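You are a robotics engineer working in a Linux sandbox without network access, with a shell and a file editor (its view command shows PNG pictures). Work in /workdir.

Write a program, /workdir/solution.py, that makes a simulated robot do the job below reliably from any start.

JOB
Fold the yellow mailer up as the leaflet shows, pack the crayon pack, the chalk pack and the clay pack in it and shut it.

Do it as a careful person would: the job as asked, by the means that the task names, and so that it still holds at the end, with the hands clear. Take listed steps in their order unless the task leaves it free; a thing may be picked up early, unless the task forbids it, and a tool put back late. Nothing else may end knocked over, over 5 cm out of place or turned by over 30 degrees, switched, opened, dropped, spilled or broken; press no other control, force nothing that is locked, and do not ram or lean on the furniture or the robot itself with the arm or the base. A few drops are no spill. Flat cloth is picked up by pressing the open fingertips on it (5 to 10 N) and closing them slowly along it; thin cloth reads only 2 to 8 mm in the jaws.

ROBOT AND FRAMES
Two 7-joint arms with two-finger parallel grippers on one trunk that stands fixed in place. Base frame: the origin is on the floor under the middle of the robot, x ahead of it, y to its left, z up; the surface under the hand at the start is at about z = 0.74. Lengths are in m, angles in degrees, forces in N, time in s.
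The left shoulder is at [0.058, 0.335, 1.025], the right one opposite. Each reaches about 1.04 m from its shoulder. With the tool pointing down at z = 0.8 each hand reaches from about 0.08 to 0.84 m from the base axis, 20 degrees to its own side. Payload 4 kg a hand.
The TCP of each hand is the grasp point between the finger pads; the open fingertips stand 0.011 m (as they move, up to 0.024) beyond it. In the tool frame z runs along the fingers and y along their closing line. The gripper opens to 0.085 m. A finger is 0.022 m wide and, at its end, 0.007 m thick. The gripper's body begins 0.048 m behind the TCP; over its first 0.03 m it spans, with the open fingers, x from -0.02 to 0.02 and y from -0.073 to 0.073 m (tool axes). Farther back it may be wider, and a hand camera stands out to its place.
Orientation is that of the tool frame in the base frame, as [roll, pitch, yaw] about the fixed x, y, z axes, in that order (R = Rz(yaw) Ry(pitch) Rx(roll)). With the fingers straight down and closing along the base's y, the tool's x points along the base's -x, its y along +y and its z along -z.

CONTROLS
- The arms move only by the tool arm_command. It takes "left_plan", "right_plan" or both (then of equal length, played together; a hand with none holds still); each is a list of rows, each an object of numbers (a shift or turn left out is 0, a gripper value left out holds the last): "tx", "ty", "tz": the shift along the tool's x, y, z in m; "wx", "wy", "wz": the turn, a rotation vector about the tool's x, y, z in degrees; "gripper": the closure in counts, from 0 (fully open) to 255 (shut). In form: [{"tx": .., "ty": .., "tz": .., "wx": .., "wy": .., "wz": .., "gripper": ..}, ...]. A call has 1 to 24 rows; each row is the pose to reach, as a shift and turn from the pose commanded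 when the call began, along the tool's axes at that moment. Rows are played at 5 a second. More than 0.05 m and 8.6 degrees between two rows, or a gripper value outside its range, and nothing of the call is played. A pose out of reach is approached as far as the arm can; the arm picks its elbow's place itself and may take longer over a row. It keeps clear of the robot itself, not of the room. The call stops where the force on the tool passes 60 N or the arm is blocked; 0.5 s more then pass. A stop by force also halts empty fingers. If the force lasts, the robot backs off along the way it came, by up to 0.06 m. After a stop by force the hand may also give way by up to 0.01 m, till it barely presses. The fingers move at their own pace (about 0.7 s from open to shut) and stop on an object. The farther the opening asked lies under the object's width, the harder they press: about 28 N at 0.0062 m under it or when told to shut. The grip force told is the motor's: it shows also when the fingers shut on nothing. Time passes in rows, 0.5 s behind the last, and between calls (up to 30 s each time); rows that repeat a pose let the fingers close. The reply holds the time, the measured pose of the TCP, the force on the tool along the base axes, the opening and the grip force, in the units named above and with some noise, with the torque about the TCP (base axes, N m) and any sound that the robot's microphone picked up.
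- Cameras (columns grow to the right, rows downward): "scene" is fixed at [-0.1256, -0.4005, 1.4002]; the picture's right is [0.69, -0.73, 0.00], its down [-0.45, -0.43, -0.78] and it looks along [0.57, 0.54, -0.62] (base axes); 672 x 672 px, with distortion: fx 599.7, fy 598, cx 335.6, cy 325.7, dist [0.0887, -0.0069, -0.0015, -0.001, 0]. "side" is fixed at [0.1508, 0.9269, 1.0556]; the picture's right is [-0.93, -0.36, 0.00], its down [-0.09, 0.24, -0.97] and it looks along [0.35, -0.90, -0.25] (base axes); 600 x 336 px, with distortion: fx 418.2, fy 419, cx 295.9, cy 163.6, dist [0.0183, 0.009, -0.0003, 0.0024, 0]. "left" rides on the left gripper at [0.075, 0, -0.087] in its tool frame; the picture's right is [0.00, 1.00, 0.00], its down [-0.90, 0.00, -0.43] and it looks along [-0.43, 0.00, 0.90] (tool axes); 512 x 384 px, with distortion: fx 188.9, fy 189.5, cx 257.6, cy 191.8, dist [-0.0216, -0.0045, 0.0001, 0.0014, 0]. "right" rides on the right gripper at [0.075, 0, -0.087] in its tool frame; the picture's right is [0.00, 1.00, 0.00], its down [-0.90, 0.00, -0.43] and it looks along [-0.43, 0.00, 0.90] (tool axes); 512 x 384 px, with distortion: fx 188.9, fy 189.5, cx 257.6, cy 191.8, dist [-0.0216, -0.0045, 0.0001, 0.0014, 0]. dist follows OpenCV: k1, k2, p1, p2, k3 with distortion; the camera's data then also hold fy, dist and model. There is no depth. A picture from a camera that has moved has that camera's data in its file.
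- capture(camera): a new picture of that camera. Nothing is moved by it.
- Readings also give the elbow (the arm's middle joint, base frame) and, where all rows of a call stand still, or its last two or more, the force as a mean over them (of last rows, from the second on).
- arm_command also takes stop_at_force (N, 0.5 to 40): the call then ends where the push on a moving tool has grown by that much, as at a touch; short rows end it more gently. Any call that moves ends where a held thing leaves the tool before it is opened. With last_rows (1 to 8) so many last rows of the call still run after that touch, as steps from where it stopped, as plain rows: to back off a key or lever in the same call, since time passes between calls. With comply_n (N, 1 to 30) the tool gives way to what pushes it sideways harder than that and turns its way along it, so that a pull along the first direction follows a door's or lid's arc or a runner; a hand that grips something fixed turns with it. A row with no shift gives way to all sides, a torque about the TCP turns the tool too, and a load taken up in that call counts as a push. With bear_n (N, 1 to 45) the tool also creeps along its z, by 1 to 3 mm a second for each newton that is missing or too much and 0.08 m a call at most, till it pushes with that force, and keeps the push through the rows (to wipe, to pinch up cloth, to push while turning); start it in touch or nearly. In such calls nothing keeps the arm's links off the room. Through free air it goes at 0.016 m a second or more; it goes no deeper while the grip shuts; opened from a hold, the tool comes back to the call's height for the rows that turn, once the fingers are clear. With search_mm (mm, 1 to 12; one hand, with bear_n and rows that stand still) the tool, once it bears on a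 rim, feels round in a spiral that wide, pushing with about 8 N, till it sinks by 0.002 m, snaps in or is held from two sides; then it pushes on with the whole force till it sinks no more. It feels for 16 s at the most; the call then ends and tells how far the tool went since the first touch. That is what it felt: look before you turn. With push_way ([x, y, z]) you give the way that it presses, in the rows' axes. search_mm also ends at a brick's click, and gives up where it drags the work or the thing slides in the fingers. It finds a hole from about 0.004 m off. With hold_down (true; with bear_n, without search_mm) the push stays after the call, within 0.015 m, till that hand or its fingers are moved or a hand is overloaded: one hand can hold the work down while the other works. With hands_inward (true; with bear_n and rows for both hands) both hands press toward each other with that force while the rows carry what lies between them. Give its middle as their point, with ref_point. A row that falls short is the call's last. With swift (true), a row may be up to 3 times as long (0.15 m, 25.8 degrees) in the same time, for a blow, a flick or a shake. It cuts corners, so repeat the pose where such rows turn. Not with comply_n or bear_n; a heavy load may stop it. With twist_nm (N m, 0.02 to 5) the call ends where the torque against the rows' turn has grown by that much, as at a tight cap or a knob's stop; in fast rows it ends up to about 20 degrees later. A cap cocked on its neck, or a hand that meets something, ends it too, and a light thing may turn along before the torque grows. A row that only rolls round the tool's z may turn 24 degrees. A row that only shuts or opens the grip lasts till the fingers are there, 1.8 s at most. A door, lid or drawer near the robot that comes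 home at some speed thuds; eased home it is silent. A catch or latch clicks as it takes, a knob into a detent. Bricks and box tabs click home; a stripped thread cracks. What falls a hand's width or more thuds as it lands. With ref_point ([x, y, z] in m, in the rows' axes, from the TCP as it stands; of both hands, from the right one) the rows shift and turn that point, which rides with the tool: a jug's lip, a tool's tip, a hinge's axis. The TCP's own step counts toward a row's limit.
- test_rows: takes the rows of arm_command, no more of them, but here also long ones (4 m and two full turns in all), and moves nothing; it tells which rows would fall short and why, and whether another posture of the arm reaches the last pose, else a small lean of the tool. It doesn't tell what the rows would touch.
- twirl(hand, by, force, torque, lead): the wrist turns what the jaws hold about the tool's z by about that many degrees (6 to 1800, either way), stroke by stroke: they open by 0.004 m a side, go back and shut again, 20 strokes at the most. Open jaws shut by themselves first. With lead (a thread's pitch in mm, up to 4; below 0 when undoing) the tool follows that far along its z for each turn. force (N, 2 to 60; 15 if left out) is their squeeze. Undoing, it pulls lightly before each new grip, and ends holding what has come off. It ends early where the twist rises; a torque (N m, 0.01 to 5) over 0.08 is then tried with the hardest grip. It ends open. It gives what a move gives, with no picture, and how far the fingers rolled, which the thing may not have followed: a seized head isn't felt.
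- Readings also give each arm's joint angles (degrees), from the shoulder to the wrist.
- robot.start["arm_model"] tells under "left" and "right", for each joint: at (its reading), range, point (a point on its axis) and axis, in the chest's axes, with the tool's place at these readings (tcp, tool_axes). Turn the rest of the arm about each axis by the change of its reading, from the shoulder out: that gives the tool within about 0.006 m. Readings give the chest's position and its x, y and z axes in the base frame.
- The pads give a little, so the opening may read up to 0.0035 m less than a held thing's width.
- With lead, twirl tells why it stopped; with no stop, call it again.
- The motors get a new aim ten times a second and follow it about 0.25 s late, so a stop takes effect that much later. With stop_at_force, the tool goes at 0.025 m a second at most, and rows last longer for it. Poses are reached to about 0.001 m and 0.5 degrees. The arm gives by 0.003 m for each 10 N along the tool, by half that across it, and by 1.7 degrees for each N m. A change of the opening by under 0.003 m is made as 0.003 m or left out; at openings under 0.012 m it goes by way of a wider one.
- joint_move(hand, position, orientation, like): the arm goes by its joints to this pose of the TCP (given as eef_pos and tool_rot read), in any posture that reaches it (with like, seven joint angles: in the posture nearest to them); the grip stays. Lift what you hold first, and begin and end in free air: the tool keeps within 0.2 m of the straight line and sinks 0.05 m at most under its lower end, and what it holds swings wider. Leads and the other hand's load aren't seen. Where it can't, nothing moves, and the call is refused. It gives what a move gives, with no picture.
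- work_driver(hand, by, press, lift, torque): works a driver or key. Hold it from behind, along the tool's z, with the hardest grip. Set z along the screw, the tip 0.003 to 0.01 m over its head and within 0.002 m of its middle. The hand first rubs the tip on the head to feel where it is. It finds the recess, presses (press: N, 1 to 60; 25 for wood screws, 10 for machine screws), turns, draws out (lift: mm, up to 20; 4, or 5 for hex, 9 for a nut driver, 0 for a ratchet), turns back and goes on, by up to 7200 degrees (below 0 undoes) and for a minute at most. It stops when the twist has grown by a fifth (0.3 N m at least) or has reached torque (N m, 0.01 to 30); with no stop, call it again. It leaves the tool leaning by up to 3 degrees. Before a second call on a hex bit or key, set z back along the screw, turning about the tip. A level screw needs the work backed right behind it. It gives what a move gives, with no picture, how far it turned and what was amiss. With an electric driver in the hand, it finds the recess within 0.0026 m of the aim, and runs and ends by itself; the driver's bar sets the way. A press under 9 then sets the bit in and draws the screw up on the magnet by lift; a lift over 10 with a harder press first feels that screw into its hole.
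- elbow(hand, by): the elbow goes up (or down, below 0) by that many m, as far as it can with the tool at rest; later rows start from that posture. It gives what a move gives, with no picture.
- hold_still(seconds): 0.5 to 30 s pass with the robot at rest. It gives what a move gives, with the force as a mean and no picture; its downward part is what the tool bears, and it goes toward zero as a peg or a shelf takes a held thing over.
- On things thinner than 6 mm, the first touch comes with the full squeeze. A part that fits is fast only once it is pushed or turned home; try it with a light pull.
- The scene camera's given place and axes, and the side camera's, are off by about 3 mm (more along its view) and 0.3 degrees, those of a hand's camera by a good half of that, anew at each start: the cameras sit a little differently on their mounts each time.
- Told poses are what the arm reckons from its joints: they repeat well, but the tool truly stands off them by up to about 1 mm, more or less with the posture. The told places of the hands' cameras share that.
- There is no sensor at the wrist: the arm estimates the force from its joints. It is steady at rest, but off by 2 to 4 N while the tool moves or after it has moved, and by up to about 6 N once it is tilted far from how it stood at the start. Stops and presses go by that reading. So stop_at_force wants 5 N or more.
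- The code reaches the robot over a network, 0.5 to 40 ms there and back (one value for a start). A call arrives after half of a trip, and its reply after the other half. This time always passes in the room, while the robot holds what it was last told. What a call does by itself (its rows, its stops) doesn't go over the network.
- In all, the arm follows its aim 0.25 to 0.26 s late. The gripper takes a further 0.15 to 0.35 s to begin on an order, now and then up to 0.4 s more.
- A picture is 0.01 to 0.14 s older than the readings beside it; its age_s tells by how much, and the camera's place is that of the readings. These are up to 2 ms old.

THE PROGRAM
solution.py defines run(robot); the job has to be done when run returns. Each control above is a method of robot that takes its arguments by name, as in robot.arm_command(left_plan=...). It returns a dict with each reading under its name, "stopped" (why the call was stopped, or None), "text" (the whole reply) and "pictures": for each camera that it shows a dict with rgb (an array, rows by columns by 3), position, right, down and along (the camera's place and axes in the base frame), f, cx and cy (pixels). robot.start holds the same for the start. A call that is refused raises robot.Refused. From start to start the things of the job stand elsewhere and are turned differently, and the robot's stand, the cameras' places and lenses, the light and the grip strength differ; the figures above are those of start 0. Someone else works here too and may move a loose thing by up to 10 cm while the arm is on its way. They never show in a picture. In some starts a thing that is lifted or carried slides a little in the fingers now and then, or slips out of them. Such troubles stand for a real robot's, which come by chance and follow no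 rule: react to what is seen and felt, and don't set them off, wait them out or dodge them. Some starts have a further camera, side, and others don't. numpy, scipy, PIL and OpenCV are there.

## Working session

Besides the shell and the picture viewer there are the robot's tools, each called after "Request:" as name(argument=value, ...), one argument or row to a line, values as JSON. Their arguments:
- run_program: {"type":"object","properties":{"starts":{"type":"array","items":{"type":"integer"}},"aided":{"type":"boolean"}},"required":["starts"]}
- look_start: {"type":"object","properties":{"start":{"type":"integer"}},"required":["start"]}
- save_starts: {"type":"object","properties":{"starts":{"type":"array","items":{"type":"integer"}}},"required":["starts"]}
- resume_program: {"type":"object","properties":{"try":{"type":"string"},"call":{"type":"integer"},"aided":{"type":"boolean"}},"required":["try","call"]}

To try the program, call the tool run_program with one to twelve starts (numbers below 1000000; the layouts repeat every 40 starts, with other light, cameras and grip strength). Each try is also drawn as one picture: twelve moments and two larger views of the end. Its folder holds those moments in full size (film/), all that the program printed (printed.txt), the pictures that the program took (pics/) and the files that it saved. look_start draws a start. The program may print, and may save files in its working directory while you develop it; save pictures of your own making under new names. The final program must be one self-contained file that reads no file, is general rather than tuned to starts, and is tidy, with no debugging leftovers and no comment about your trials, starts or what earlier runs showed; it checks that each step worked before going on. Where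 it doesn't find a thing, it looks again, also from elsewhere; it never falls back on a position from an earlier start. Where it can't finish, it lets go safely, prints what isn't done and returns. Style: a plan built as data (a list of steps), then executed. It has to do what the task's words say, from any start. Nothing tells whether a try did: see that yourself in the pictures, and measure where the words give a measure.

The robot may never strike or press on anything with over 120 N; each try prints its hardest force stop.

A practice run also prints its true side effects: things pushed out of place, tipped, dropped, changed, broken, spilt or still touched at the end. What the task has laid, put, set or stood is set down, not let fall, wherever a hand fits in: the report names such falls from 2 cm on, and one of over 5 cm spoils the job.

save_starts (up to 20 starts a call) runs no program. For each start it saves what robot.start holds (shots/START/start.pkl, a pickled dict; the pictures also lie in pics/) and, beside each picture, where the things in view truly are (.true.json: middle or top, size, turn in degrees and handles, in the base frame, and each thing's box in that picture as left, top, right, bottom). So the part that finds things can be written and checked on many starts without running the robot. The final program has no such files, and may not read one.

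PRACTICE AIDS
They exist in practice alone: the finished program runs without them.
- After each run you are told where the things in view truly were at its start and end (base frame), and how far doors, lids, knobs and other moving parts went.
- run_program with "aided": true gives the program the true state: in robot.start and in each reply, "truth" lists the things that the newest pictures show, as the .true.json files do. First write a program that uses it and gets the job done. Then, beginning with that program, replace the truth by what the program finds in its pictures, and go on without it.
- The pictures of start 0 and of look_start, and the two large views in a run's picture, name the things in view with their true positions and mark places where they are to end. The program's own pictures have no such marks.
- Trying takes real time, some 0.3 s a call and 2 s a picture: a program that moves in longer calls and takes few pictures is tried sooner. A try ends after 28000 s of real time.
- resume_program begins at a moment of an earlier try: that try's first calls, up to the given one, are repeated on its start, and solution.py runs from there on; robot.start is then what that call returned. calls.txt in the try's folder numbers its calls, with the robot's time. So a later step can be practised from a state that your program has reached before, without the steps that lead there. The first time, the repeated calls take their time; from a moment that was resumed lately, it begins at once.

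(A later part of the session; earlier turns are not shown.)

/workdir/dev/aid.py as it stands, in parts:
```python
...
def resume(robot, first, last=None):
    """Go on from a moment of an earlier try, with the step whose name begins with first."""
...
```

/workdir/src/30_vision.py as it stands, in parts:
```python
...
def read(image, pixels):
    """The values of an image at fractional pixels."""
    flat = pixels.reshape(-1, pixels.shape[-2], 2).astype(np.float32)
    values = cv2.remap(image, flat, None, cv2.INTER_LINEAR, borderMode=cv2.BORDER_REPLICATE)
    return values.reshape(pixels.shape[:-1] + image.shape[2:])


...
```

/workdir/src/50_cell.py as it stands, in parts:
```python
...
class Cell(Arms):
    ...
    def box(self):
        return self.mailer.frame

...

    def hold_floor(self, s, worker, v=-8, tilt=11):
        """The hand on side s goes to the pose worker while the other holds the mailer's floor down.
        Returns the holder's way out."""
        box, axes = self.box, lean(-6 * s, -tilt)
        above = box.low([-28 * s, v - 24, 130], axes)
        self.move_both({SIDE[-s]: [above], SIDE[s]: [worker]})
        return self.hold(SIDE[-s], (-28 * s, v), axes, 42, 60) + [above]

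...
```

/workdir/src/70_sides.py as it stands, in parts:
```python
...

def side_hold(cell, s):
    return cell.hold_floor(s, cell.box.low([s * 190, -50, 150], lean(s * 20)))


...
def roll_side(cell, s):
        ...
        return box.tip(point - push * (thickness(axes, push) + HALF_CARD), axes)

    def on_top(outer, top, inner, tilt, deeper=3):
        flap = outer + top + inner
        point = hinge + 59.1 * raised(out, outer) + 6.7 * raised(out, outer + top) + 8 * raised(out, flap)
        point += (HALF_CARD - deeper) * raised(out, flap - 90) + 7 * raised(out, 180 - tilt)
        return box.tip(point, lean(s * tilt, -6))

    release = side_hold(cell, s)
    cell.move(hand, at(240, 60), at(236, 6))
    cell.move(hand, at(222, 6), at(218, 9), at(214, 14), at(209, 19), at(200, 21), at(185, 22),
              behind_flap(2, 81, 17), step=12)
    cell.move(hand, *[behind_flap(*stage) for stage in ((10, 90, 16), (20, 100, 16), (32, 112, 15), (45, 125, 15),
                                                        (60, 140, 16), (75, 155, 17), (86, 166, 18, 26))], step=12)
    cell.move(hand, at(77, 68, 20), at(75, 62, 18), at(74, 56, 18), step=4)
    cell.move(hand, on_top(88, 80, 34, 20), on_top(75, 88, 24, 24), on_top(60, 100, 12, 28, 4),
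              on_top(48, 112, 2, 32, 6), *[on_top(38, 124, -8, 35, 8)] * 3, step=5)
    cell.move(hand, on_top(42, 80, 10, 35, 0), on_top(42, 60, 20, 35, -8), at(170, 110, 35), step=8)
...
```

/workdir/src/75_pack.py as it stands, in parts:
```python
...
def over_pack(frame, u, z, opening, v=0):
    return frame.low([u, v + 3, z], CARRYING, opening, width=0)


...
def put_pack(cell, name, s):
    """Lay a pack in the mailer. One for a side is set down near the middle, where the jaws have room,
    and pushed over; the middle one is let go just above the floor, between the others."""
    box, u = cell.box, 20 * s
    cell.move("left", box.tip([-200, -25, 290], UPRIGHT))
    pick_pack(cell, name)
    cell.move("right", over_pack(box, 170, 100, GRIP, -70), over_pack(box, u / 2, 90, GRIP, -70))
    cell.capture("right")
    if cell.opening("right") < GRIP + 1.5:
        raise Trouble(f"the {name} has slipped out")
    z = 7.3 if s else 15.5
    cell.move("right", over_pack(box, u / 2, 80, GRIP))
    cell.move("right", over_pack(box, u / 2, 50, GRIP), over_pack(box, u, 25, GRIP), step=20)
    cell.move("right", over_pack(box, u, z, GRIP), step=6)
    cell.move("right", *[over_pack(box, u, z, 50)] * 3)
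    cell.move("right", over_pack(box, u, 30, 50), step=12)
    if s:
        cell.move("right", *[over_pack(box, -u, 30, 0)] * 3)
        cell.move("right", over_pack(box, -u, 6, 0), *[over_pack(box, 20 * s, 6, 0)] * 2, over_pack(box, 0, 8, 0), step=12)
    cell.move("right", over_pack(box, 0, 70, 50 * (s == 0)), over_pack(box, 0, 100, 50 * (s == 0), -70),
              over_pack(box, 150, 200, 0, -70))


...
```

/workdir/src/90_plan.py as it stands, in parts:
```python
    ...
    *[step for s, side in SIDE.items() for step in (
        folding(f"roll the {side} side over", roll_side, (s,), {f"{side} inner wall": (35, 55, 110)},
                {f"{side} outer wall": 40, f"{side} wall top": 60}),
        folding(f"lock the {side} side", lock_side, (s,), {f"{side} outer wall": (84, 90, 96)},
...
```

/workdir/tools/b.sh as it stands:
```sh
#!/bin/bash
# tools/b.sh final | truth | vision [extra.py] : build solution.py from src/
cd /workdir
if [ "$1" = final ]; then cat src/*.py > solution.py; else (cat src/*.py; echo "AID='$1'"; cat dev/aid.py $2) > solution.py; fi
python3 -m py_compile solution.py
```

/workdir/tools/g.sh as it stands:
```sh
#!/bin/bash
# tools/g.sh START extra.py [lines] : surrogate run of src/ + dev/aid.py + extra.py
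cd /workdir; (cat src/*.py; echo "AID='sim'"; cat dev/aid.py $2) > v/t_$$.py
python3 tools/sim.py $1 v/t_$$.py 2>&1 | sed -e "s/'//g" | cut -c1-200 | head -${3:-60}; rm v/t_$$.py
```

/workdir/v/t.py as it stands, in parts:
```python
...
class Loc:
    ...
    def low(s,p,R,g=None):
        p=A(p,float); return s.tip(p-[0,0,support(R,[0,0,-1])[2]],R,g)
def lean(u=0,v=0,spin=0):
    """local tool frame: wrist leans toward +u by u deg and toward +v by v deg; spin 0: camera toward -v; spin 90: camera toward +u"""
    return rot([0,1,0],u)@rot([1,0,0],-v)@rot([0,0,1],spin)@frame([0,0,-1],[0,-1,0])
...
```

```bash
cd /workdir; python3 - <<'E'
import re
def sub(f,a,b,n=1):
    s=open(f).read(); assert a in s,(f,a); open(f,'w').write(s.replace(a,b) if n==0 else s.replace(a,b,n))
sub('src/50_cell.py','''    def hold_floor(self, s, worker, v=-8, tilt=11):''','''    def hold_floor(self, s, worker, u=28, v=-8, tilt=11):''')
sub('src/50_cell.py','''        box, axes = self.box, lean(-6 * s, -tilt)
        above = box.low([-28 * s, v - 24, 130], axes)''','''        box, axes = self.box, lean(-(u - 13) * 0.4 * s, -tilt)
        above = box.low([-u * s, v - 24, 130], axes)''')
sub('src/50_cell.py','(-28 * s, v), axes, 42, 60)','(-u * s, v), axes, 42, 60)')
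sub('src/70_sides.py','''def side_hold(cell, s):
    return cell.hold_floor(s, cell.box.low([s * 190, -50, 150], lean(s * 20)))''','''def side_hold(cell, s, u=28):
    return cell.hold_floor(s, cell.box.low([s * 190, -50, 150], lean(s * 20)), u)''')
sub('src/70_sides.py','''    else:
        release = side_hold(cell, s)''','''    else:
        release = side_hold(cell, s, 38)''')
sub('src/75_pack.py','over_pack(box, 20 * s, 6, 0)','over_pack(box, 18 * s, 6, 0)')
sub('src/90_plan.py','''{f"{side} inner wall": (35, 55, 110)},
                {f"{side} outer wall": 40, f"{side} wall top": 60}),''','''{f"{side} outer wall": (24, 36, 96)},
                {f"{side} wall top": 56, f"{side} inner wall": 25}),''')
E
tools/b.sh truth; cat > v/m.py <<'E'
SIM=dict(box=(0.43,0.215,-95),stiff=0.75,fold={'front wall':88,'back wall':88,'tuck flap':19,'left inner wall':20,'ear':90,**{f'{s} {n}':a for s in ('right',) for n,a in (('outer wall',90),('wall top',90),('inner wall',90))}})
ATTEMPTS=1
def run(robot): resume(robot,'roll the left','lock the left')
E
tools/g.sh 34 v/m.py 20
```

```text
   ## CLICK right
[1 2s F0] start: [430. 215. -95.] rwt=90 riw=90
   ## call 6 [] {l:wedge>left inner wall: 6.6}
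   ## call 7 [] {l:wedge>left inner wall: 4.3}
   ## call 8 [] {l:wedge>left wall top: 13.7}
   ## call 9 [] {l:wedge>left wall top: 11.2}
[12 23s F39] roll the left side over: [429.8 214.8 -95.1] lfe=86 lbe=86 low=42 lwt=57 liw=27
   ## call 14 [] {r:link>right wall top: 4.3}
   ## call 15 [] {r:link>right wall top: 34.6, r:link>right inner wall: 2.6}
   ## call 16 [] {r:link>right wall top: 32.8, r:link>right inner wall: 1.7}
   ## call 17 [] {r:link>right wall top: 27.9}
   ## call 18 [] {r:link>right wall top: 29.7}
   ## call 19 [] {r:link>right wall top: 29.3}
   ## call 20 [] {r:link>right wall top: 35.8, l:link>r:link0: 14.3}
   ## call 21 [] {r:link>right wall top: 38.3, l:link>r:link0: 20.0}
   ## call 22 [] {r:link>right wall top: 27.1}
   ## call 23 [] {r:link>right wall top: 26.8}
   ## call 24 [] {r:link>right wall top: 26.5}
   ## CLICK left
   ## call 25 [] {r:link>right wall top: 26.0}
```

```bash
cd /workdir; cat > tools/sub.py <<'E'
def sub(f,a,b,n=1):
    f=f if '/' in f else __import__('glob').glob(f'/workdir/src/{f}*.py')[0]
    s=open(f).read(); assert a in s,(f,a); assert n==0 or s.count(a)==n,(f,a,s.count(a)); open(f,'w').write(s.replace(a,b))
E
python3 - <<'E'
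exec(open('tools/sub.py').read())
sub('50','worker, u=28, v=-8','worker, v=-8')
sub('50','''lean(-(u - 13) * 0.4 * s, -tilt)
        above = box.low([-u * s, v - 24, 130], axes)''','''lean(-6 * s, -tilt)
        above = box.low([-28 * s, v - 24, 130], axes)''')
sub('50','(-u * s, v), axes, 42, 60)','(-28 * s, v), axes, 42, 60)')
sub('70','''def side_hold(cell, s, u=28):
    return cell.hold_floor(s, cell.box.low([s * 190, -50, 150], lean(s * 20)), u)''','''def side_hold(cell, s):
    return cell.hold_floor(s, cell.box.low([s * 190, -50, 150], lean(s * 20)))''')
sub('70','side_hold(cell, s, 38)','side_hold(cell, s)')
E
tools/b.sh truth
```

```text
(no output)
```

Request:
run_program(
  starts=[5,4,28,26],
  aided=true,
)

```text
start 5: the program crashed; ended at 11 s after 4 calls; force stops 0; side effects: none; picture: runs/058_start5/film.png
truly, at the start (base frame, m): yellow mailer middle [0.426, 0.06, 0.741], turned -112.0 degrees; crayon pack middle [0.413, -0.281, 0.753], turned -74.0 degrees; yellow mailer inside top [0.43, 0.058, 0.743], turned -112.0 degrees; chalk pack middle [0.492, -0.264, 0.753], turned -83.0 degrees; clay pack middle [0.57, -0.247, 0.753], turned -75.0 degrees; yellow mailer left back ear middle [0.539, 0.134, 0.741], turned to 0.0 degrees (shut 90.0, open 0.0); yellow mailer left outer wall middle [0.472, 0.174, 0.741], turned to -0.0 degrees (shut 90.0, open 0.0); yellow mailer left wall top middle [0.484, 0.204, 0.741], turned to -0.0 degrees (shut 90.0, open 0.0); yellow mailer left lid wing middle [0.609, 0.098, 0.741], turned to 0.0 degrees (shut 90.0, open 0.0); yellow mailer left inner wall middle [0.496, 0.234, 0.741], turned to -0.0 degrees (shut 90.0, open 0.0); yellow mailer back wall middle [0.499, 0.03,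 0.741], turned to -0.0 degrees (shut 90.0, open 0.0); yellow mailer lid middle [0.57, 0.002, 0.741], turned to -0.0 degrees (shut 90.0, open 0.0); yellow mailer left front ear middle [0.396, 0.192, 0.741], turned to -0.0 degrees (shut 90.0, open 0.0); yellow mailer front wall middle [0.353, 0.089, 0.741], turned to 0.0 degrees (shut 90.0, open 0.0); yellow mailer tuck flap middle [0.638, -0.025, 0.741], turned to -0.0 degrees (shut 90.0, open 0.0); yellow mailer right back ear middle [0.456, -0.072, 0.741], turned to 0.0 degrees (shut 90.0, open 0.0)
truly, at the end (base frame, m): yellow mailer middle [0.426, 0.06, 0.741], turned -112.0 degrees; crayon pack middle [0.413, -0.281, 0.753], turned -74.0 degrees; yellow mailer inside top [0.43, 0.058, 0.743], turned -112.0 degrees; chalk pack middle [0.492, -0.264, 0.753], turned -83.0 degrees; clay pack middle [0.57, -0.247, 0.753], turned -75.0 degrees; yellow mailer back wall middle [0.499, 0.03, 0.741], turned to -0.0 degrees (shut 90.0, open 0.0); yellow mailer left inner wall middle [0.496, 0.234, 0.741], turned to -0.0 degrees (shut 90.0, open 0.0); yellow mailer right back ear middle [0.456, -0.072, 0.741], turned to 0.0 degrees (shut 90.0, open 0.0); yellow mailer right outer wall middle [0.38, -0.054, 0.741], turned to -0.0 degrees (shut 90.0, open 0.0); yellow mailer front wall middle [0.353, 0.089, 0.741], turned to 0.0 degrees (shut 90.0, open 0.0); yellow mailer lid middle [0.57, 0.002, 0.741], turned to -0.0 degrees (shut 90.0, open 0.0); yellow mailer left wall top middle [0.484, 0.204, 0.741], turned to -0.0 degrees (shut 90.0, open 0.0); yellow mailer left back ear middle [0.539, 0.134, 0.741], turned to 0.0 degrees (shut 90.0, open 0.0); yellow mailer right wall top middle [0.368, -0.085, 0.741], turned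 to -0.0 degrees (shut 90.0, open 0.0); yellow mailer right front ear middle [0.313, -0.015, 0.741], turned to -0.0 degrees (shut 90.0, open 0.0); yellow mailer left front ear middle [0.396, 0.192, 0.741], turned to -0.0 degrees (shut 90.0, open 0.0)
truly, parts that move: yellow mailer left back ear turns from 90 (shut) to 0 (open) degrees: 0 at the start, 0 to 0 on the way, 0 at the end; yellow mailer left outer wall turns from 90 (shut) to 0 (open) degrees: -0 at the start, -0 to -0 on the way, -0 at the end; yellow mailer left wall top turns from 90 (shut) to 0 (open) degrees: -0 at the start, -0 to -0 on the way, -0 at the end; yellow mailer left lid wing turns from 90 (shut) to 0 (open) degrees: 0 at the start, 0 to 0 on the way, 0 at the end; yellow mailer left inner wall turns from 90 (shut) to 0 (open) degrees: -0 at the start, -0 to -0 on the way, -0 at the end; yellow mailer back wall turns from 90 (shut) to 0 (open) degrees: -0 at the start, -0 to -0 on the way, -0 at the end; yellow mailer lid turns from 90 (shut) to 0 (open) degrees: -0 at the start, -0 to -0 on the way, -0 at the end; yellow mailer left front ear turns from 90 (shut) to 0 (open) degrees: -0 at the start, -0 to -0 on the way, -0 at the end
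Traceback (most recent call last):
  File "solution.py", line 1271, in run
    survey(cell)
    ~~~~~~^^^^^^
  File "solution.py", line 704, in survey
    pictures += [cell.capture(hand) for hand in HANDS]
                 ~~~~~~~~~~~~^^^^^^
  File "solution.py", line 1311, in capture
    p = _capture(self, hand)
  File "solution.py", line 617, in capture
    return Picture(hand, self.call("capture", camera=hand)["pictures"][hand], self.mounts[hand])
                         ~~~~~~~~~^^^^^^^^^^^^^^^^^^^^^^^^
  File "solution.py", line 1296, in call
    r = _call(self, control, **a); absorb(r); self.calls += 1
                                   ~~~~~~^^^
  File "solution.py", line 1293, in absorb
    for t in (tr['things'] if isinstance(tr, dict) else tr): TRUTH[t['name']] = dict(t, at=rep['time'], n=len(LOG))
                                                                                           ~~~^^^^^^^^
KeyError: 'time'

start 4: the program crashed; ended at 21 s after 4 calls; force stops 0; side effects: none; picture: runs/058_start4/film.png
truly, at the start (base frame, m): yellow mailer middle [0.351, 0.32, 0.741], turned -83.0 degrees; crayon pack middle [0.348, -0.045, 0.753], turned -80.0 degrees; yellow mailer inside top [0.355, 0.321, 0.743], turned -83.0 degrees; chalk pack middle [0.428, -0.037, 0.753], turned -89.0 degrees; clay pack middle [0.507, -0.029, 0.753], turned -81.0 degrees; art goods tray middle [0.428, -0.037, 0.747], turned -84.0 degrees; yellow mailer right inner wall middle [0.375, 0.134, 0.741], turned to -0.0 degrees (shut 90.0, open 0.0); yellow mailer left lid wing middle [0.491, 0.443, 0.741], turned to 0.0 degrees (shut 90.0, open 0.0); yellow mailer lid middle [0.505, 0.34, 0.741], turned to -0.0 degrees (shut 90.0, open 0.0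); yellow mailer right wall top middle [0.371, 0.165, 0.741], turned to -0.0 degrees (shut 90.0, open 0.0); yellow mailer left back ear middle [0.413, 0.44, 0.741], turned to 0.0 degrees (shut 90.0, open 0.0); yellow mailer tuck flap middle [0.577, 0.35, 0.741], turned to -0.0 degrees (shut 90.0, open 0.0); yellow mailer back wall middle [0.429, 0.33, 0.741], turned to -0.0 degrees (shut 90.0, open 0.0); yellow mailer right outer wall middle [0.367, 0.198, 0.741], turned to -0.0 degrees (shut 90.0, open 0.0); yellow mailer left outer wall middle [0.335, 0.442, 0.741], turned to -0.0 degrees (shut 90.0, open 0.0); yellow mailer right front ear middle [0.289, 0.2, 0.741], turned to -0.0 degrees (shut 90.0, open 0.0)
truly, at the end (base frame, m): yellow mailer middle [0.351, 0.32, 0.741], turned -83.0 degrees; crayon pack middle [0.348, -0.045, 0.753], turned -80.0 degrees; yellow mailer inside top [0.355, 0.321, 0.743], turned -83.0 degrees; chalk pack middle [0.428, -0.037, 0.753], turned -89.0 degrees; clay pack middle [0.507, -0.029, 0.753], turned -81.0 degrees; yellow mailer back wall middle [0.429, 0.33, 0.741], turned to -0.0 degrees (shut 90.0, open 0.0); yellow mailer lid middle [0.505, 0.34, 0.741], turned to -0.0 degrees (shut 90.0, open 0.0); art goods tray middle [0.428, -0.037, 0.747], turned -84.0 degrees; yellow mailer right back ear middle [0.442, 0.22, 0.741], turned to 0.0 degrees (shut 90.0, open 0.0); yellow mailer right lid wing middle [0.518, 0.238, 0.741], turned to 0.0 degrees (shut 90.0, open 0.0); yellow mailer left back ear middle [0.413, 0.44, 0.741], turned to 0.0 degrees (shut 90.0, open 0.0); yellow mailer left lid wing middle [0.491, 0.443, 0.741], turned to 0.0 degrees (shut 90.0, open 0.0); yellow mailer right inner wall middle [0.375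, 0.134, 0.741], turned to -0.0 degrees (shut 90.0, open 0.0); yellow mailer tuck flap middle [0.577, 0.35, 0.741], turned to -0.0 degrees (shut 90.0, open 0.0); yellow mailer right outer wall middle [0.367, 0.198, 0.741], turned to -0.0 degrees (shut 90.0, open 0.0); yellow mailer right wall top middle [0.371, 0.165, 0.741], turned to -0.0 degrees (shut 90.0, open 0.0)
truly, parts that move: yellow mailer right inner wall turns from 90 (shut) to 0 (open) degrees: -0 at the start, -0 to -0 on the way, -0 at the end; yellow mailer left lid wing turns from 90 (shut) to 0 (open) degrees: 0 at the start, 0 to 0 on the way, 0 at the end; yellow mailer lid turns from 90 (shut) to 0 (open) degrees: -0 at the start, -0 to -0 on the way, -0 at the end; yellow mailer right wall top turns from 90 (shut) to 0 (open) degrees: -0 at the start, -0 to -0 on the way, -0 at the end; yellow mailer left back ear turns from 90 (shut) to 0 (open) degrees: 0 at the start, 0 to 0 on the way, 0 at the end; yellow mailer tuck flap turns from 90 (shut) to 0 (open) degrees: -0 at the start, -0 to -0 on the way, -0 at the end; yellow mailer back wall turns from 90 (shut) to 0 (open) degrees: -0 at the start, -0 to -0 on the way, -0 at the end; yellow mailer right outer wall turns from 90 (shut) to 0 (open) degrees: -0 at the start, -0 to -0 on the way, -0 at the end
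Traceback (most recent call last):
  File "solution.py", line 1271, in run
    survey(cell)
    ~~~~~~^^^^^^
  File "solution.py", line 704, in survey
    pictures += [cell.capture(hand) for hand in HANDS]
                 ~~~~~~~~~~~~^^^^^^
  File "solution.py", line 1311, in capture
    p = _capture(self, hand)
  File "solution.py", line 617, in capture
    return Picture(hand, self.call("capture", camera=hand)["pictures"][hand], self.mounts[hand])
                         ~~~~~~~~~^^^^^^^^^^^^^^^^^^^^^^^^
  File "solution.py", line 1296, in call
    r = _call(self, control, **a); absorb(r); self.calls += 1
                                   ~~~~~~^^^
  File "solution.py", line 1293, in absorb
    for t in (tr['things'] if isinstance(tr, dict) else tr): TRUTH[t['name']] = dict(t, at=rep['time'], n=len(LOG))
                                                                                           ~~~^^^^^^^^
KeyError: 'time'

start 28: the program crashed; ended at 6 s after 4 calls; force stops 0; side effects: none; picture: runs/058_start28/film.png
truly, at the start (base frame, m): yellow mailer middle [0.506, 0.163, 0.741], turned -110.0 degrees; crayon pack middle [0.517, -0.156, 0.753], turned -82.0 degrees; yellow mailer inside top [0.51, 0.161, 0.743], turned -110.0 degrees; chalk pack middle [0.597, -0.151, 0.753], turned -91.0 degrees; clay pack middle [0.677, -0.145, 0.753], turned -83.0 degrees; yellow mailer left front ear middle [0.471, 0.293, 0.741], turned to -0.0 degrees (shut 90.0, open 0.0); yellow mailer left outer wall middle [0.548, 0.278, 0.741], turned to -0.0 degrees (shut 90.0, open 0.0); yellow mailer front wall middle [0.433, 0.189, 0.741], turned to 0.0 degrees (shut 90.0, open 0.0); yellow mailer left wall top middle [0.559, 0.309, 0.741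], turned to -0.0 degrees (shut 90.0, open 0.0); yellow mailer left back ear middle [0.616, 0.241, 0.741], turned to 0.0 degrees (shut 90.0, open 0.0); yellow mailer left inner wall middle [0.569, 0.339, 0.741], turned to -0.0 degrees (shut 90.0, open 0.0); yellow mailer back wall middle [0.581, 0.136, 0.741], turned to -0.0 degrees (shut 90.0, open 0.0); yellow mailer right inner wall middle [0.443, -0.014, 0.741], turned to -0.0 degrees (shut 90.0, open 0.0); art goods tray middle [0.597, -0.151, 0.747], turned -86.0 degrees; yellow mailer right wall top middle [0.454, 0.016, 0.741], turned to -0.0 degrees (shut 90.0, open 0.0); yellow mailer right front ear middle [0.397, 0.084, 0.741], turned to -0.0 degrees (shut 90.0, open 0.0)
truly, at the end (base frame, m): yellow mailer middle [0.506, 0.163, 0.741], turned -110.0 degrees; crayon pack middle [0.517, -0.156, 0.753], turned -82.0 degrees; yellow mailer inside top [0.51, 0.161, 0.743], turned -110.0 degrees; chalk pack middle [0.597, -0.151, 0.753], turned -91.0 degrees; clay pack middle [0.677, -0.145, 0.753], turned -83.0 degrees; yellow mailer right wall top middle [0.454, 0.016, 0.741], turned to -0.0 degrees (shut 90.0, open 0.0); yellow mailer right outer wall middle [0.465, 0.047, 0.741], turned to -0.0 degrees (shut 90.0, open 0.0); yellow mailer left front ear middle [0.471, 0.293, 0.741], turned to -0.0 degrees (shut 90.0, open 0.0); yellow mailer right inner wall middle [0.443, -0.014, 0.741], turned to -0.0 degrees (shut 90.0, open 0.0); yellow mailer right front ear middle [0.397, 0.084, 0.741], turned to -0.0 degrees (shut 90.0, open 0.0); yellow mailer right back ear middle [0.542, 0.032, 0.741], turned to 0.0 degrees (shut 90.0, open 0.0); yellow mailer left outer wall middle [0.548, 0.278, 0.741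], turned to -0.0 degrees (shut 90.0, open 0.0); yellow mailer left wall top middle [0.559, 0.309, 0.741], turned to -0.0 degrees (shut 90.0, open 0.0); yellow mailer left inner wall middle [0.569, 0.339, 0.741], turned to -0.0 degrees (shut 90.0, open 0.0); yellow mailer front wall middle [0.433, 0.189, 0.741], turned to 0.0 degrees (shut 90.0, open 0.0); yellow mailer back wall middle [0.581, 0.136, 0.741], turned to -0.0 degrees (shut 90.0, open 0.0)
truly, parts that move: yellow mailer left front ear turns from 90 (shut) to 0 (open) degrees: -0 at the start, -0 to -0 on the way, -0 at the end; yellow mailer left outer wall turns from 90 (shut) to 0 (open) degrees: -0 at the start, -0 to -0 on the way, -0 at the end; yellow mailer front wall turns from 90 (shut) to 0 (open) degrees: 0 at the start, 0 to 0 on the way, 0 at the end; yellow mailer left wall top turns from 90 (shut) to 0 (open) degrees: -0 at the start, -0 to -0 on the way, -0 at the end; yellow mailer left back ear turns from 90 (shut) to 0 (open) degrees: 0 at the start, 0 to 0 on the way, 0 at the end; yellow mailer left inner wall turns from 90 (shut) to 0 (open) degrees: -0 at the start, -0 to -0 on the way, -0 at the end; yellow mailer back wall turns from 90 (shut) to 0 (open) degrees: -0 at the start, -0 to -0 on the way, -0 at the end; yellow mailer right inner wall turns from 90 (shut) to 0 (open) degrees: -0 at the start, -0 to -0 on the way, -0 at the end
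Traceback (most recent call last):
  File "solution.py", line 1271, in run
    survey(cell)
    ~~~~~~^^^^^^
  File "solution.py", line 704, in survey
    pictures += [cell.capture(hand) for hand in HANDS]
                 ~~~~~~~~~~~~^^^^^^
  File "solution.py", line 1311, in capture
    p = _capture(self, hand)
  File "solution.py", line 617, in capture
    return Picture(hand, self.call("capture", camera=hand)["pictures"][hand], self.mounts[hand])
                         ~~~~~~~~~^^^^^^^^^^^^^^^^^^^^^^^^
  File "solution.py", line 1296, in call
    r = _call(self, control, **a); absorb(r); self.calls += 1
                                   ~~~~~~^^^
  File "solution.py", line 1293, in absorb
    for t in (tr['things'] if isinstance(tr, dict) else tr): TRUTH[t['name']] = dict(t, at=rep['time'], n=len(LOG))
                                                                                           ~~~^^^^^^^^
KeyError: 'time'

start 26: the program crashed; ended at 5 s after 4 calls; force stops 0; side effects: none; picture: runs/058_start26/film.png
truly, at the start (base frame, m): yellow mailer middle [0.348, 0.149, 0.741], turned -90.0 degrees; crayon pack middle [0.288, -0.15, 0.753], turned -91.0 degrees; yellow mailer inside top [0.352, 0.149, 0.743], turned -90.0 degrees; chalk pack middle [0.368, -0.158, 0.753], turned -100.0 degrees; clay pack middle [0.448, -0.165, 0.753], turned -92.0 degrees; green plug middle [0.477, -0.327, 0.746], turned -90.0 degrees; green plug middle [0.477, -0.353, 0.746], turned -90.0 degrees; art goods tray middle [0.368, -0.158, 0.747], turned -95.0 degrees; green lead middle [0.591, -0.34, 0.743]; blue plug middle [0.477, -0.387, 0.746], turned -90.0 degrees; blue plug middle [0.477, -0.413, 0.746], turned -90.0 degrees; yellow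 mailer back wall middle [0.427, 0.149, 0.741], turned to -0.0 degrees (shut 90.0, open 0.0); yellow mailer lid middle [0.503, 0.148, 0.741], turned to -0.0 degrees (shut 90.0, open 0.0); blue lead middle [0.591, -0.4, 0.743]; yellow mailer right back ear middle [0.424, 0.037, 0.741], turned to 0.0 degrees (shut 90.0, open 0.0); yellow mailer right lid wing middle [0.502, 0.045, 0.741], turned to 0.0 degrees (shut 90.0, open 0.0)
truly, at the end (base frame, m): yellow mailer middle [0.348, 0.149, 0.741], turned -90.0 degrees; crayon pack middle [0.288, -0.15, 0.753], turned -91.0 degrees; yellow mailer inside top [0.352, 0.149, 0.743], turned -90.0 degrees; chalk pack middle [0.368, -0.158, 0.753], turned -100.0 degrees; clay pack middle [0.448, -0.165, 0.753], turned -92.0 degrees; yellow mailer right back ear middle [0.424, 0.037, 0.741], turned to 0.0 degrees (shut 90.0, open 0.0); yellow mailer right lid wing middle [0.502, 0.045, 0.741], turned to 0.0 degrees (shut 90.0, open 0.0); yellow mailer left back ear middle [0.426, 0.26, 0.741], turned to 0.0 degrees (shut 90.0, open 0.0); yellow mailer left lid wing middle [0.504, 0.251, 0.741], turned to 0.0 degrees (shut 90.0, open 0.0); yellow mailer left inner wall middle [0.349, 0.337, 0.741], turned to -0.0 degrees (shut 90.0, open 0.0); yellow mailer right outer wall middle [0.347, 0.026, 0.741], turned to -0.0 degrees (shut 90.0, open 0.0); yellow mailer left wall top middle [0.349, 0.305, 0.741], turned to -0.0 degrees (shut 90.0, open 0.0); yellow mailer right wall top middle [0.347, -0.007, 0.741], turned to -0.0 degrees (shut 90.0, open 0.0); yellow mailer left outer wall middle [0.349, 0.272, 0.741], turned to -0.0 degrees (shut 90.0, open 0.0); yellow mailer back wall middle [0.427, 0.149, 0.741], turned to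 -0.0 degrees (shut 90.0, open 0.0); yellow mailer right inner wall middle [0.346, -0.039, 0.741], turned to -0.0 degrees (shut 90.0, open 0.0)
truly, parts that move: yellow mailer back wall turns from 90 (shut) to 0 (open) degrees: -0 at the start, -0 to -0 on the way, -0 at the end; yellow mailer lid turns from 90 (shut) to 0 (open) degrees: -0 at the start, -0 to -0 on the way, -0 at the end; yellow mailer right back ear turns from 90 (shut) to 0 (open) degrees: 0 at the start, 0 to 0 on the way, 0 at the end; yellow mailer right lid wing turns from 90 (shut) to 0 (open) degrees: 0 at the start, 0 to 0 on the way, 0 at the end; yellow mailer left lid wing turns from 90 (shut) to 0 (open) degrees: 0 at the start, 0 to 0 on the way, 0 at the end; yellow mailer left back ear turns from 90 (shut) to 0 (open) degrees: 0 at the start, 0 to 0 on the way, 0 at the end; yellow mailer left wall top turns from 90 (shut) to 0 (open) degrees: -0 at the start, -0 to -0 on the way, -0 at the end; yellow mailer left outer wall turns from 90 (shut) to 0 (open) degrees: -0 at the start, -0 to -0 on the way, -0 at the end
Traceback (most recent call last):
  File "solution.py", line 1271, in run
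    survey(cell)
    ~~~~~~^^^^^^
  File "solution.py", line 704, in survey
    pictures += [cell.capture(hand) for hand in HANDS]
                 ~~~~~~~~~~~~^^^^^^
  File "solution.py", line 1311, in capture
    p = _capture(self, hand)
  File "solution.py", line 617, in capture
    return Picture(hand, self.call("capture", camera=hand)["pictures"][hand], self.mounts[hand])
                         ~~~~~~~~~^^^^^^^^^^^^^^^^^^^^^^^^
  File "solution.py", line 1296, in call
    r = _call(self, control, **a); absorb(r); self.calls += 1
                                   ~~~~~~^^^
  File "solution.py", line 1293, in absorb
    for t in (tr['things'] if isinstance(tr, dict) else tr): TRUTH[t['name']] = dict(t, at=rep['time'], n=len(LOG))
                                                                                           ~~~^^^^^^^^
KeyError: 'time'
```

Request:
run_program(
  starts=[5],
  aided=true,
)

```text
start 5: the program ran to its end; ended at 759 s after 484 calls; force stops 0; side effects: none; picture: runs/059_start5/film.png
truly, at the start (base frame, m): yellow mailer middle [0.426, 0.06, 0.741], turned -112.0 degrees; crayon pack middle [0.413, -0.281, 0.753], turned -74.0 degrees; yellow mailer inside top [0.43, 0.058, 0.743], turned -112.0 degrees; chalk pack middle [0.492, -0.264, 0.753], turned -83.0 degrees; clay pack middle [0.57, -0.247, 0.753], turned -75.0 degrees; yellow mailer left back ear middle [0.539, 0.134, 0.741], turned to 0.0 degrees (shut 90.0, open 0.0); yellow mailer left outer wall middle [0.472, 0.174, 0.741], turned to -0.0 degrees (shut 90.0, open 0.0); yellow mailer left wall top middle [0.484, 0.204, 0.741], turned to -0.0 degrees (shut 90.0, open 0.0); yellow mailer left lid wing middle [0.609, 0.098, 0.741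], turned to 0.0 degrees (shut 90.0, open 0.0); yellow mailer left inner wall middle [0.496, 0.234, 0.741], turned to -0.0 degrees (shut 90.0, open 0.0); yellow mailer back wall middle [0.499, 0.03, 0.741], turned to -0.0 degrees (shut 90.0, open 0.0); yellow mailer lid middle [0.57, 0.002, 0.741], turned to -0.0 degrees (shut 90.0, open 0.0); yellow mailer left front ear middle [0.396, 0.192, 0.741], turned to -0.0 degrees (shut 90.0, open 0.0); yellow mailer front wall middle [0.353, 0.089, 0.741], turned to 0.0 degrees (shut 90.0, open 0.0); yellow mailer tuck flap middle [0.638, -0.025, 0.741], turned to -0.0 degrees (shut 90.0, open 0.0); yellow mailer right back ear middle [0.456, -0.072, 0.741], turned to 0.0 degrees (shut 90.0, open 0.0)
truly, at the end (base frame, m): yellow mailer middle [0.402, 0.219, 0.741], turned -93.0 degrees; crayon pack middle [0.4, 0.279, 0.751], turned -3.0 degrees; yellow mailer inside top [0.406, 0.219, 0.743], turned -93.0 degrees; chalk pack middle [0.398, 0.167, 0.751], turned 0.0 degrees; clay pack middle [0.399, 0.222, 0.751], turned -2.0 degrees; yellow mailer right wall top middle [0.398, 0.129, 0.8], turned to 94.1 degrees (shut 90.0, open 0.0); yellow mailer left wall top middle [0.407, 0.309, 0.8], turned to 94.0 degrees (shut 90.0, open 0.0); yellow mailer right lid wing middle [0.397, 0.139, 0.789], turned to 93.4 degrees (shut 90.0, open 0.0); yellow mailer left lid wing middle [0.405, 0.3, 0.789], turned to 94.0 degrees (shut 90.0, open 0.0); yellow mailer right outer wall middle [0.398, 0.126, 0.771], turned to 89.5 degrees (shut 90.0, open 0.0); yellow mailer lid middle [0.405, 0.219, 0.81], turned to 79.0 degrees (shut 90.0, open 0.0); yellow mailer left outer wall middle [0.407, 0.313, 0.771], turned to 89.5 degrees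 (shut 90.0, open 0.0); yellow mailer right inner wall middle [0.398, 0.133, 0.771], turned to 85.2 degrees (shut 90.0, open 0.0); yellow mailer right front ear middle [0.37, 0.131, 0.77], turned to 89.4 degrees (shut 90.0, open 0.0); yellow mailer left inner wall middle [0.407, 0.306, 0.771], turned to 85.3 degrees (shut 90.0, open 0.0); yellow mailer left front ear middle [0.379, 0.311, 0.77], turned to 89.4 degrees (shut 90.0, open 0.0)
truly, parts that move: yellow mailer left back ear turns from 90 (shut) to 0 (open) degrees: 0 at the start, -15 to 172 on the way, 89.4 at the end; yellow mailer left outer wall turns from 90 (shut) to 0 (open) degrees: -0 at the start, -0.1 to 90.4 on the way, 89.5 at the end; yellow mailer left wall top turns from 90 (shut) to 0 (open) degrees: -0 at the start, -0 to 112.2 on the way, 94 at the end; yellow mailer left lid wing turns from 90 (shut) to 0 (open) degrees: 0 at the start, 0 to 172 on the way, 94 at the end; yellow mailer left inner wall turns from 90 (shut) to 0 (open) degrees: -0 at the start, -0.1 to 109.5 on the way, 85.3 at the end; yellow mailer back wall turns from 90 (shut) to 0 (open) degrees: -0 at the start, -0 to 144.6 on the way, 89.8 at the end; yellow mailer lid turns from 90 (shut) to 0 (open) degrees: -0 at the start, -13.1 to 79.6 on the way, 79 at the end; yellow mailer left front ear turns from 90 (shut) to 0 (open) degrees: -0 at the start, -25.6 to 172 on the way, 89.4 at the end
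0 rwt-15 riw+16
   [281] heard: click | stopped in row 3 (right hand): the held thing left the tool; the commanded pose is now the measured one
[294 450s F22] lock the right side: [425.1 217.2 -92. ] rfe=89 rbe=89 row=90 rwt=94 riw=85 lfe=90 lbe=90 | q0.93 [-1.1 -0.4 -0.5] rfe-17 rbe-11 riw+11 lfe+4 lbe+5
[308 477s F28] roll the left side over: [424.1 216.2 -92. ] lwt=57 liw=23 | q0.94 [-0.8  0.2 -0.6] 
   [322] heard: click
[331 511s F33] lock the left side: [424.3 216.3 -92. ] low=90 lwt=94 liw=85 | q0.91 [-1.3 -0.2 -0.5] 
[343 530s F39] fold the right wing in: [423.7 217.  -92. ] rlw=94 | q0.91 [-1.3  0.1 -0.4] 
[355 549s F29] fold the left wing in: [423.3 217.  -92. ] llw=94 | q0.91 [-1.3 -0.5 -0.4] 
[380 583s F4] pack the crayon pack: [423.3 217.  -92. ]  | q0.91 [-0.9 -0.2 -0.6] 
    packs [-51.  -2.  11.   1.   0.] [477.  91.  13. -80.   0.] [457. 168.  13. -72.   0.]
[403 618s F4] pack the chalk pack: [423.3 217.  -92. ]  | q0.91 [-0.8  0.3 -0.5] 
    packs [-55.  -2.  11.   0.   0.] [50. -0. 11.  1.  0.] [457. 168.  13. -73.   0.]
[424 646s F4] pack the clay pack: [423.3 217.  -92. ]  | q0.90 [-0.8  0.1 -0.5] 
    packs [-55.  -2.  11.   1.   0.] [53. -0. 11.  3.  0.] [-1. -2. 11.  1.  0.]
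   [428] right hand out of reach, approached as far as the arm can: row 17 (row 17: the arm would meet the robot's body; short by 0.004 m and 1.0 degrees)
Trouble with 'fold the tuck flap': the right hand can't reach its place
[434 664s F6] fold the tuck flap: [423.7 217.3 -92. ] tuck=57 | q0.93 [-0.8  0.1 -0.3] 
[450 696s F25] shut the lid: [426.7 222.  -93. ] lid=79 | q0.84 [ 1.4  0.6 -0.1] 
   [454] stopped in row 6 (right hand): the held thing left the tool; the commanded pose is now the measured one
   [458] right hand out of reach, approached as far as the arm can: row 1 (row 1: the arm would meet the robot's body; short by 0.005 m and 3.0 degrees)
Trouble with 'shut the lid': the right hand can't reach its place
   [460] right hand out of reach, approached as far as the arm can: row 1 (row 1: the arm would meet the robot's body; short by 0.018 m and 0.0 degrees)
While letting go: the left hand can't reach its place
[464 720s F25] shut the lid: [418.  221.7 -94. ]  | q0.90 [-0.7 -0.5  0.1] lid+25
   [474] stopped in row 4 (right hand): the held thing left the tool; the commanded pose is now the measured one
[481 754s F23] shut the lid: [402.3 219.3 -93. ]  | q0.86 [ 0.1 -0.5  0.3] 
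Stopped: 'shut the lid' didn't work in 3 attempts. Not done: shut the lid.
```

```bash
cd /workdir; head -24 runs/059_start5/printed.txt | cut -c1-190; ls -la runs/059_start5 | head
```

```text
[17 29s F2] start: [ 426.1   59.6 -112. ]  | q0.98 [-0.7  0.4  0.1] 
[25 40s F9] lay the blank straight: [393.7 216.3 -96. ]  | q0.99 [-0.5  0.2  0.3] 
[46 64s F35] crease the right inner wall: [393.3 217.  -96. ] riw=18 | q0.98 [-0.4  0.   0.2] 
Trouble with 'crease the left inner wall': the right hand doesn't hold the card down
While letting go: the right hand can't reach its place
[57 80s F17] crease the left inner wall: [393.  206.3 -95. ]  | q0.98 [-0.5  0.1 -0.3] 
[77 105s F26] crease the left inner wall: [393.5 205.3 -95. ] liw=20 | q0.97 [-0.3  0.3 -0.1] 
[97 132s F42] crease the tuck flap: [391.5 201.9 -94. ]  | q0.98 [-0.5 -0.  -0.1] 
[105 143s F10] bring the front wall onto the table: [417. 214. -95.]  | q0.97 [-0.5 -0.  -0. ] 
[121 164s F44] crease the front wall: [420. 215. -94.]  | q0.98 [-0.4  0.4 -0.5] 
[140 188s F45] crease the front wall: [425. 216. -94.]  | q0.97 [-0.8  0.1  0.3] 
[160 212s F43] crease the front wall: [430.3 217.  -93. ]  | q0.98 [-1.  -0.   0.2] 
[172 234s F33] fold the front wall up: [429.7 217.  -93. ] rfe=-10 lfe=-10 | q0.96 [-0.5  0.4  0.2] 
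[191 272s F30] fold the back wall up: [429. 217. -93.] tuck=19 rbe=-4 lbe=-4 | q0.95 [-0.1  0.1  0.3] 
[203 296s F43] fold the right front ear in: [429. 217. -93.] rfe=93 lfe=-7 | q0.98 [-0.   0.5  0.3] 
[215 318s F46] fold the right back ear in: [428. 217. -93.] rbe=92 | q0.98 [0.2 0.6 0.5] 
[227 337s F27] fold the left front ear in: [428. 216. -92.] lfe=94 | q0.97 [-0.6  0.4 -0.5] 
[239 357s F27] fold the left back ear in: [427. 216. -93.] lbe=94 | q0.98 [0.5 0.6 0.4] 
[254 380s F40] push the walls upright: [427. 216. -92.] rwt=1 | q0.98 [-0.6  0.6 -0.4] 
[268 407s F42] roll the right side over: [425.6 216.2 -92. ] rfe=73 rbe=79 row=47 rwt=60 riw=4 | q0.96 [ 0.2  0.3 -0.3] rfe+20 rwt-15 riw+16
   [281] heard: click | stopped in row 3 (right hand): the held thing left the tool; the commanded pose is now the measured one
[294 450s F22] lock the right side: [425.1 217.2 -92. ] rfe=89 rbe=89 row=90 rwt=94 riw=85 lfe=90 lbe=90 | q0.93 [-1.1 -0.4 -0.5] rfe-17 rbe-11 riw+11 lfe+4 lbe+5
[308 477s F28] roll the left side over: [424.1 216.2 -92. ] lwt=57 liw=23 | q0.94 [-0.8  0.2 -0.6] 
   [322] heard: click
total 25252
drwxr-xr-x  4 agent agent     4096 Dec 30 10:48 .
drwxr-xr-x 74 agent agent     4096 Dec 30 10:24 ..
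-rw-r--r--  1 agent agent    11116 Jan  1  1970 calls.txt
drwxr-xr-x  2 agent agent     4096 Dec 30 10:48 film
-rw-r--r--  1 agent agent  1204840 Jan  1  1970 film.png
-rw-r--r--  1 agent agent 24539883 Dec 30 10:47 log.pkl
drwxr-xr-x  2 agent agent     4096 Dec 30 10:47 pics
-rw-r--r--  1 agent agent     4288 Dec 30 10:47 printed.txt
-rw-r--r--  1 agent agent    66788 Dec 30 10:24 solution.py
```

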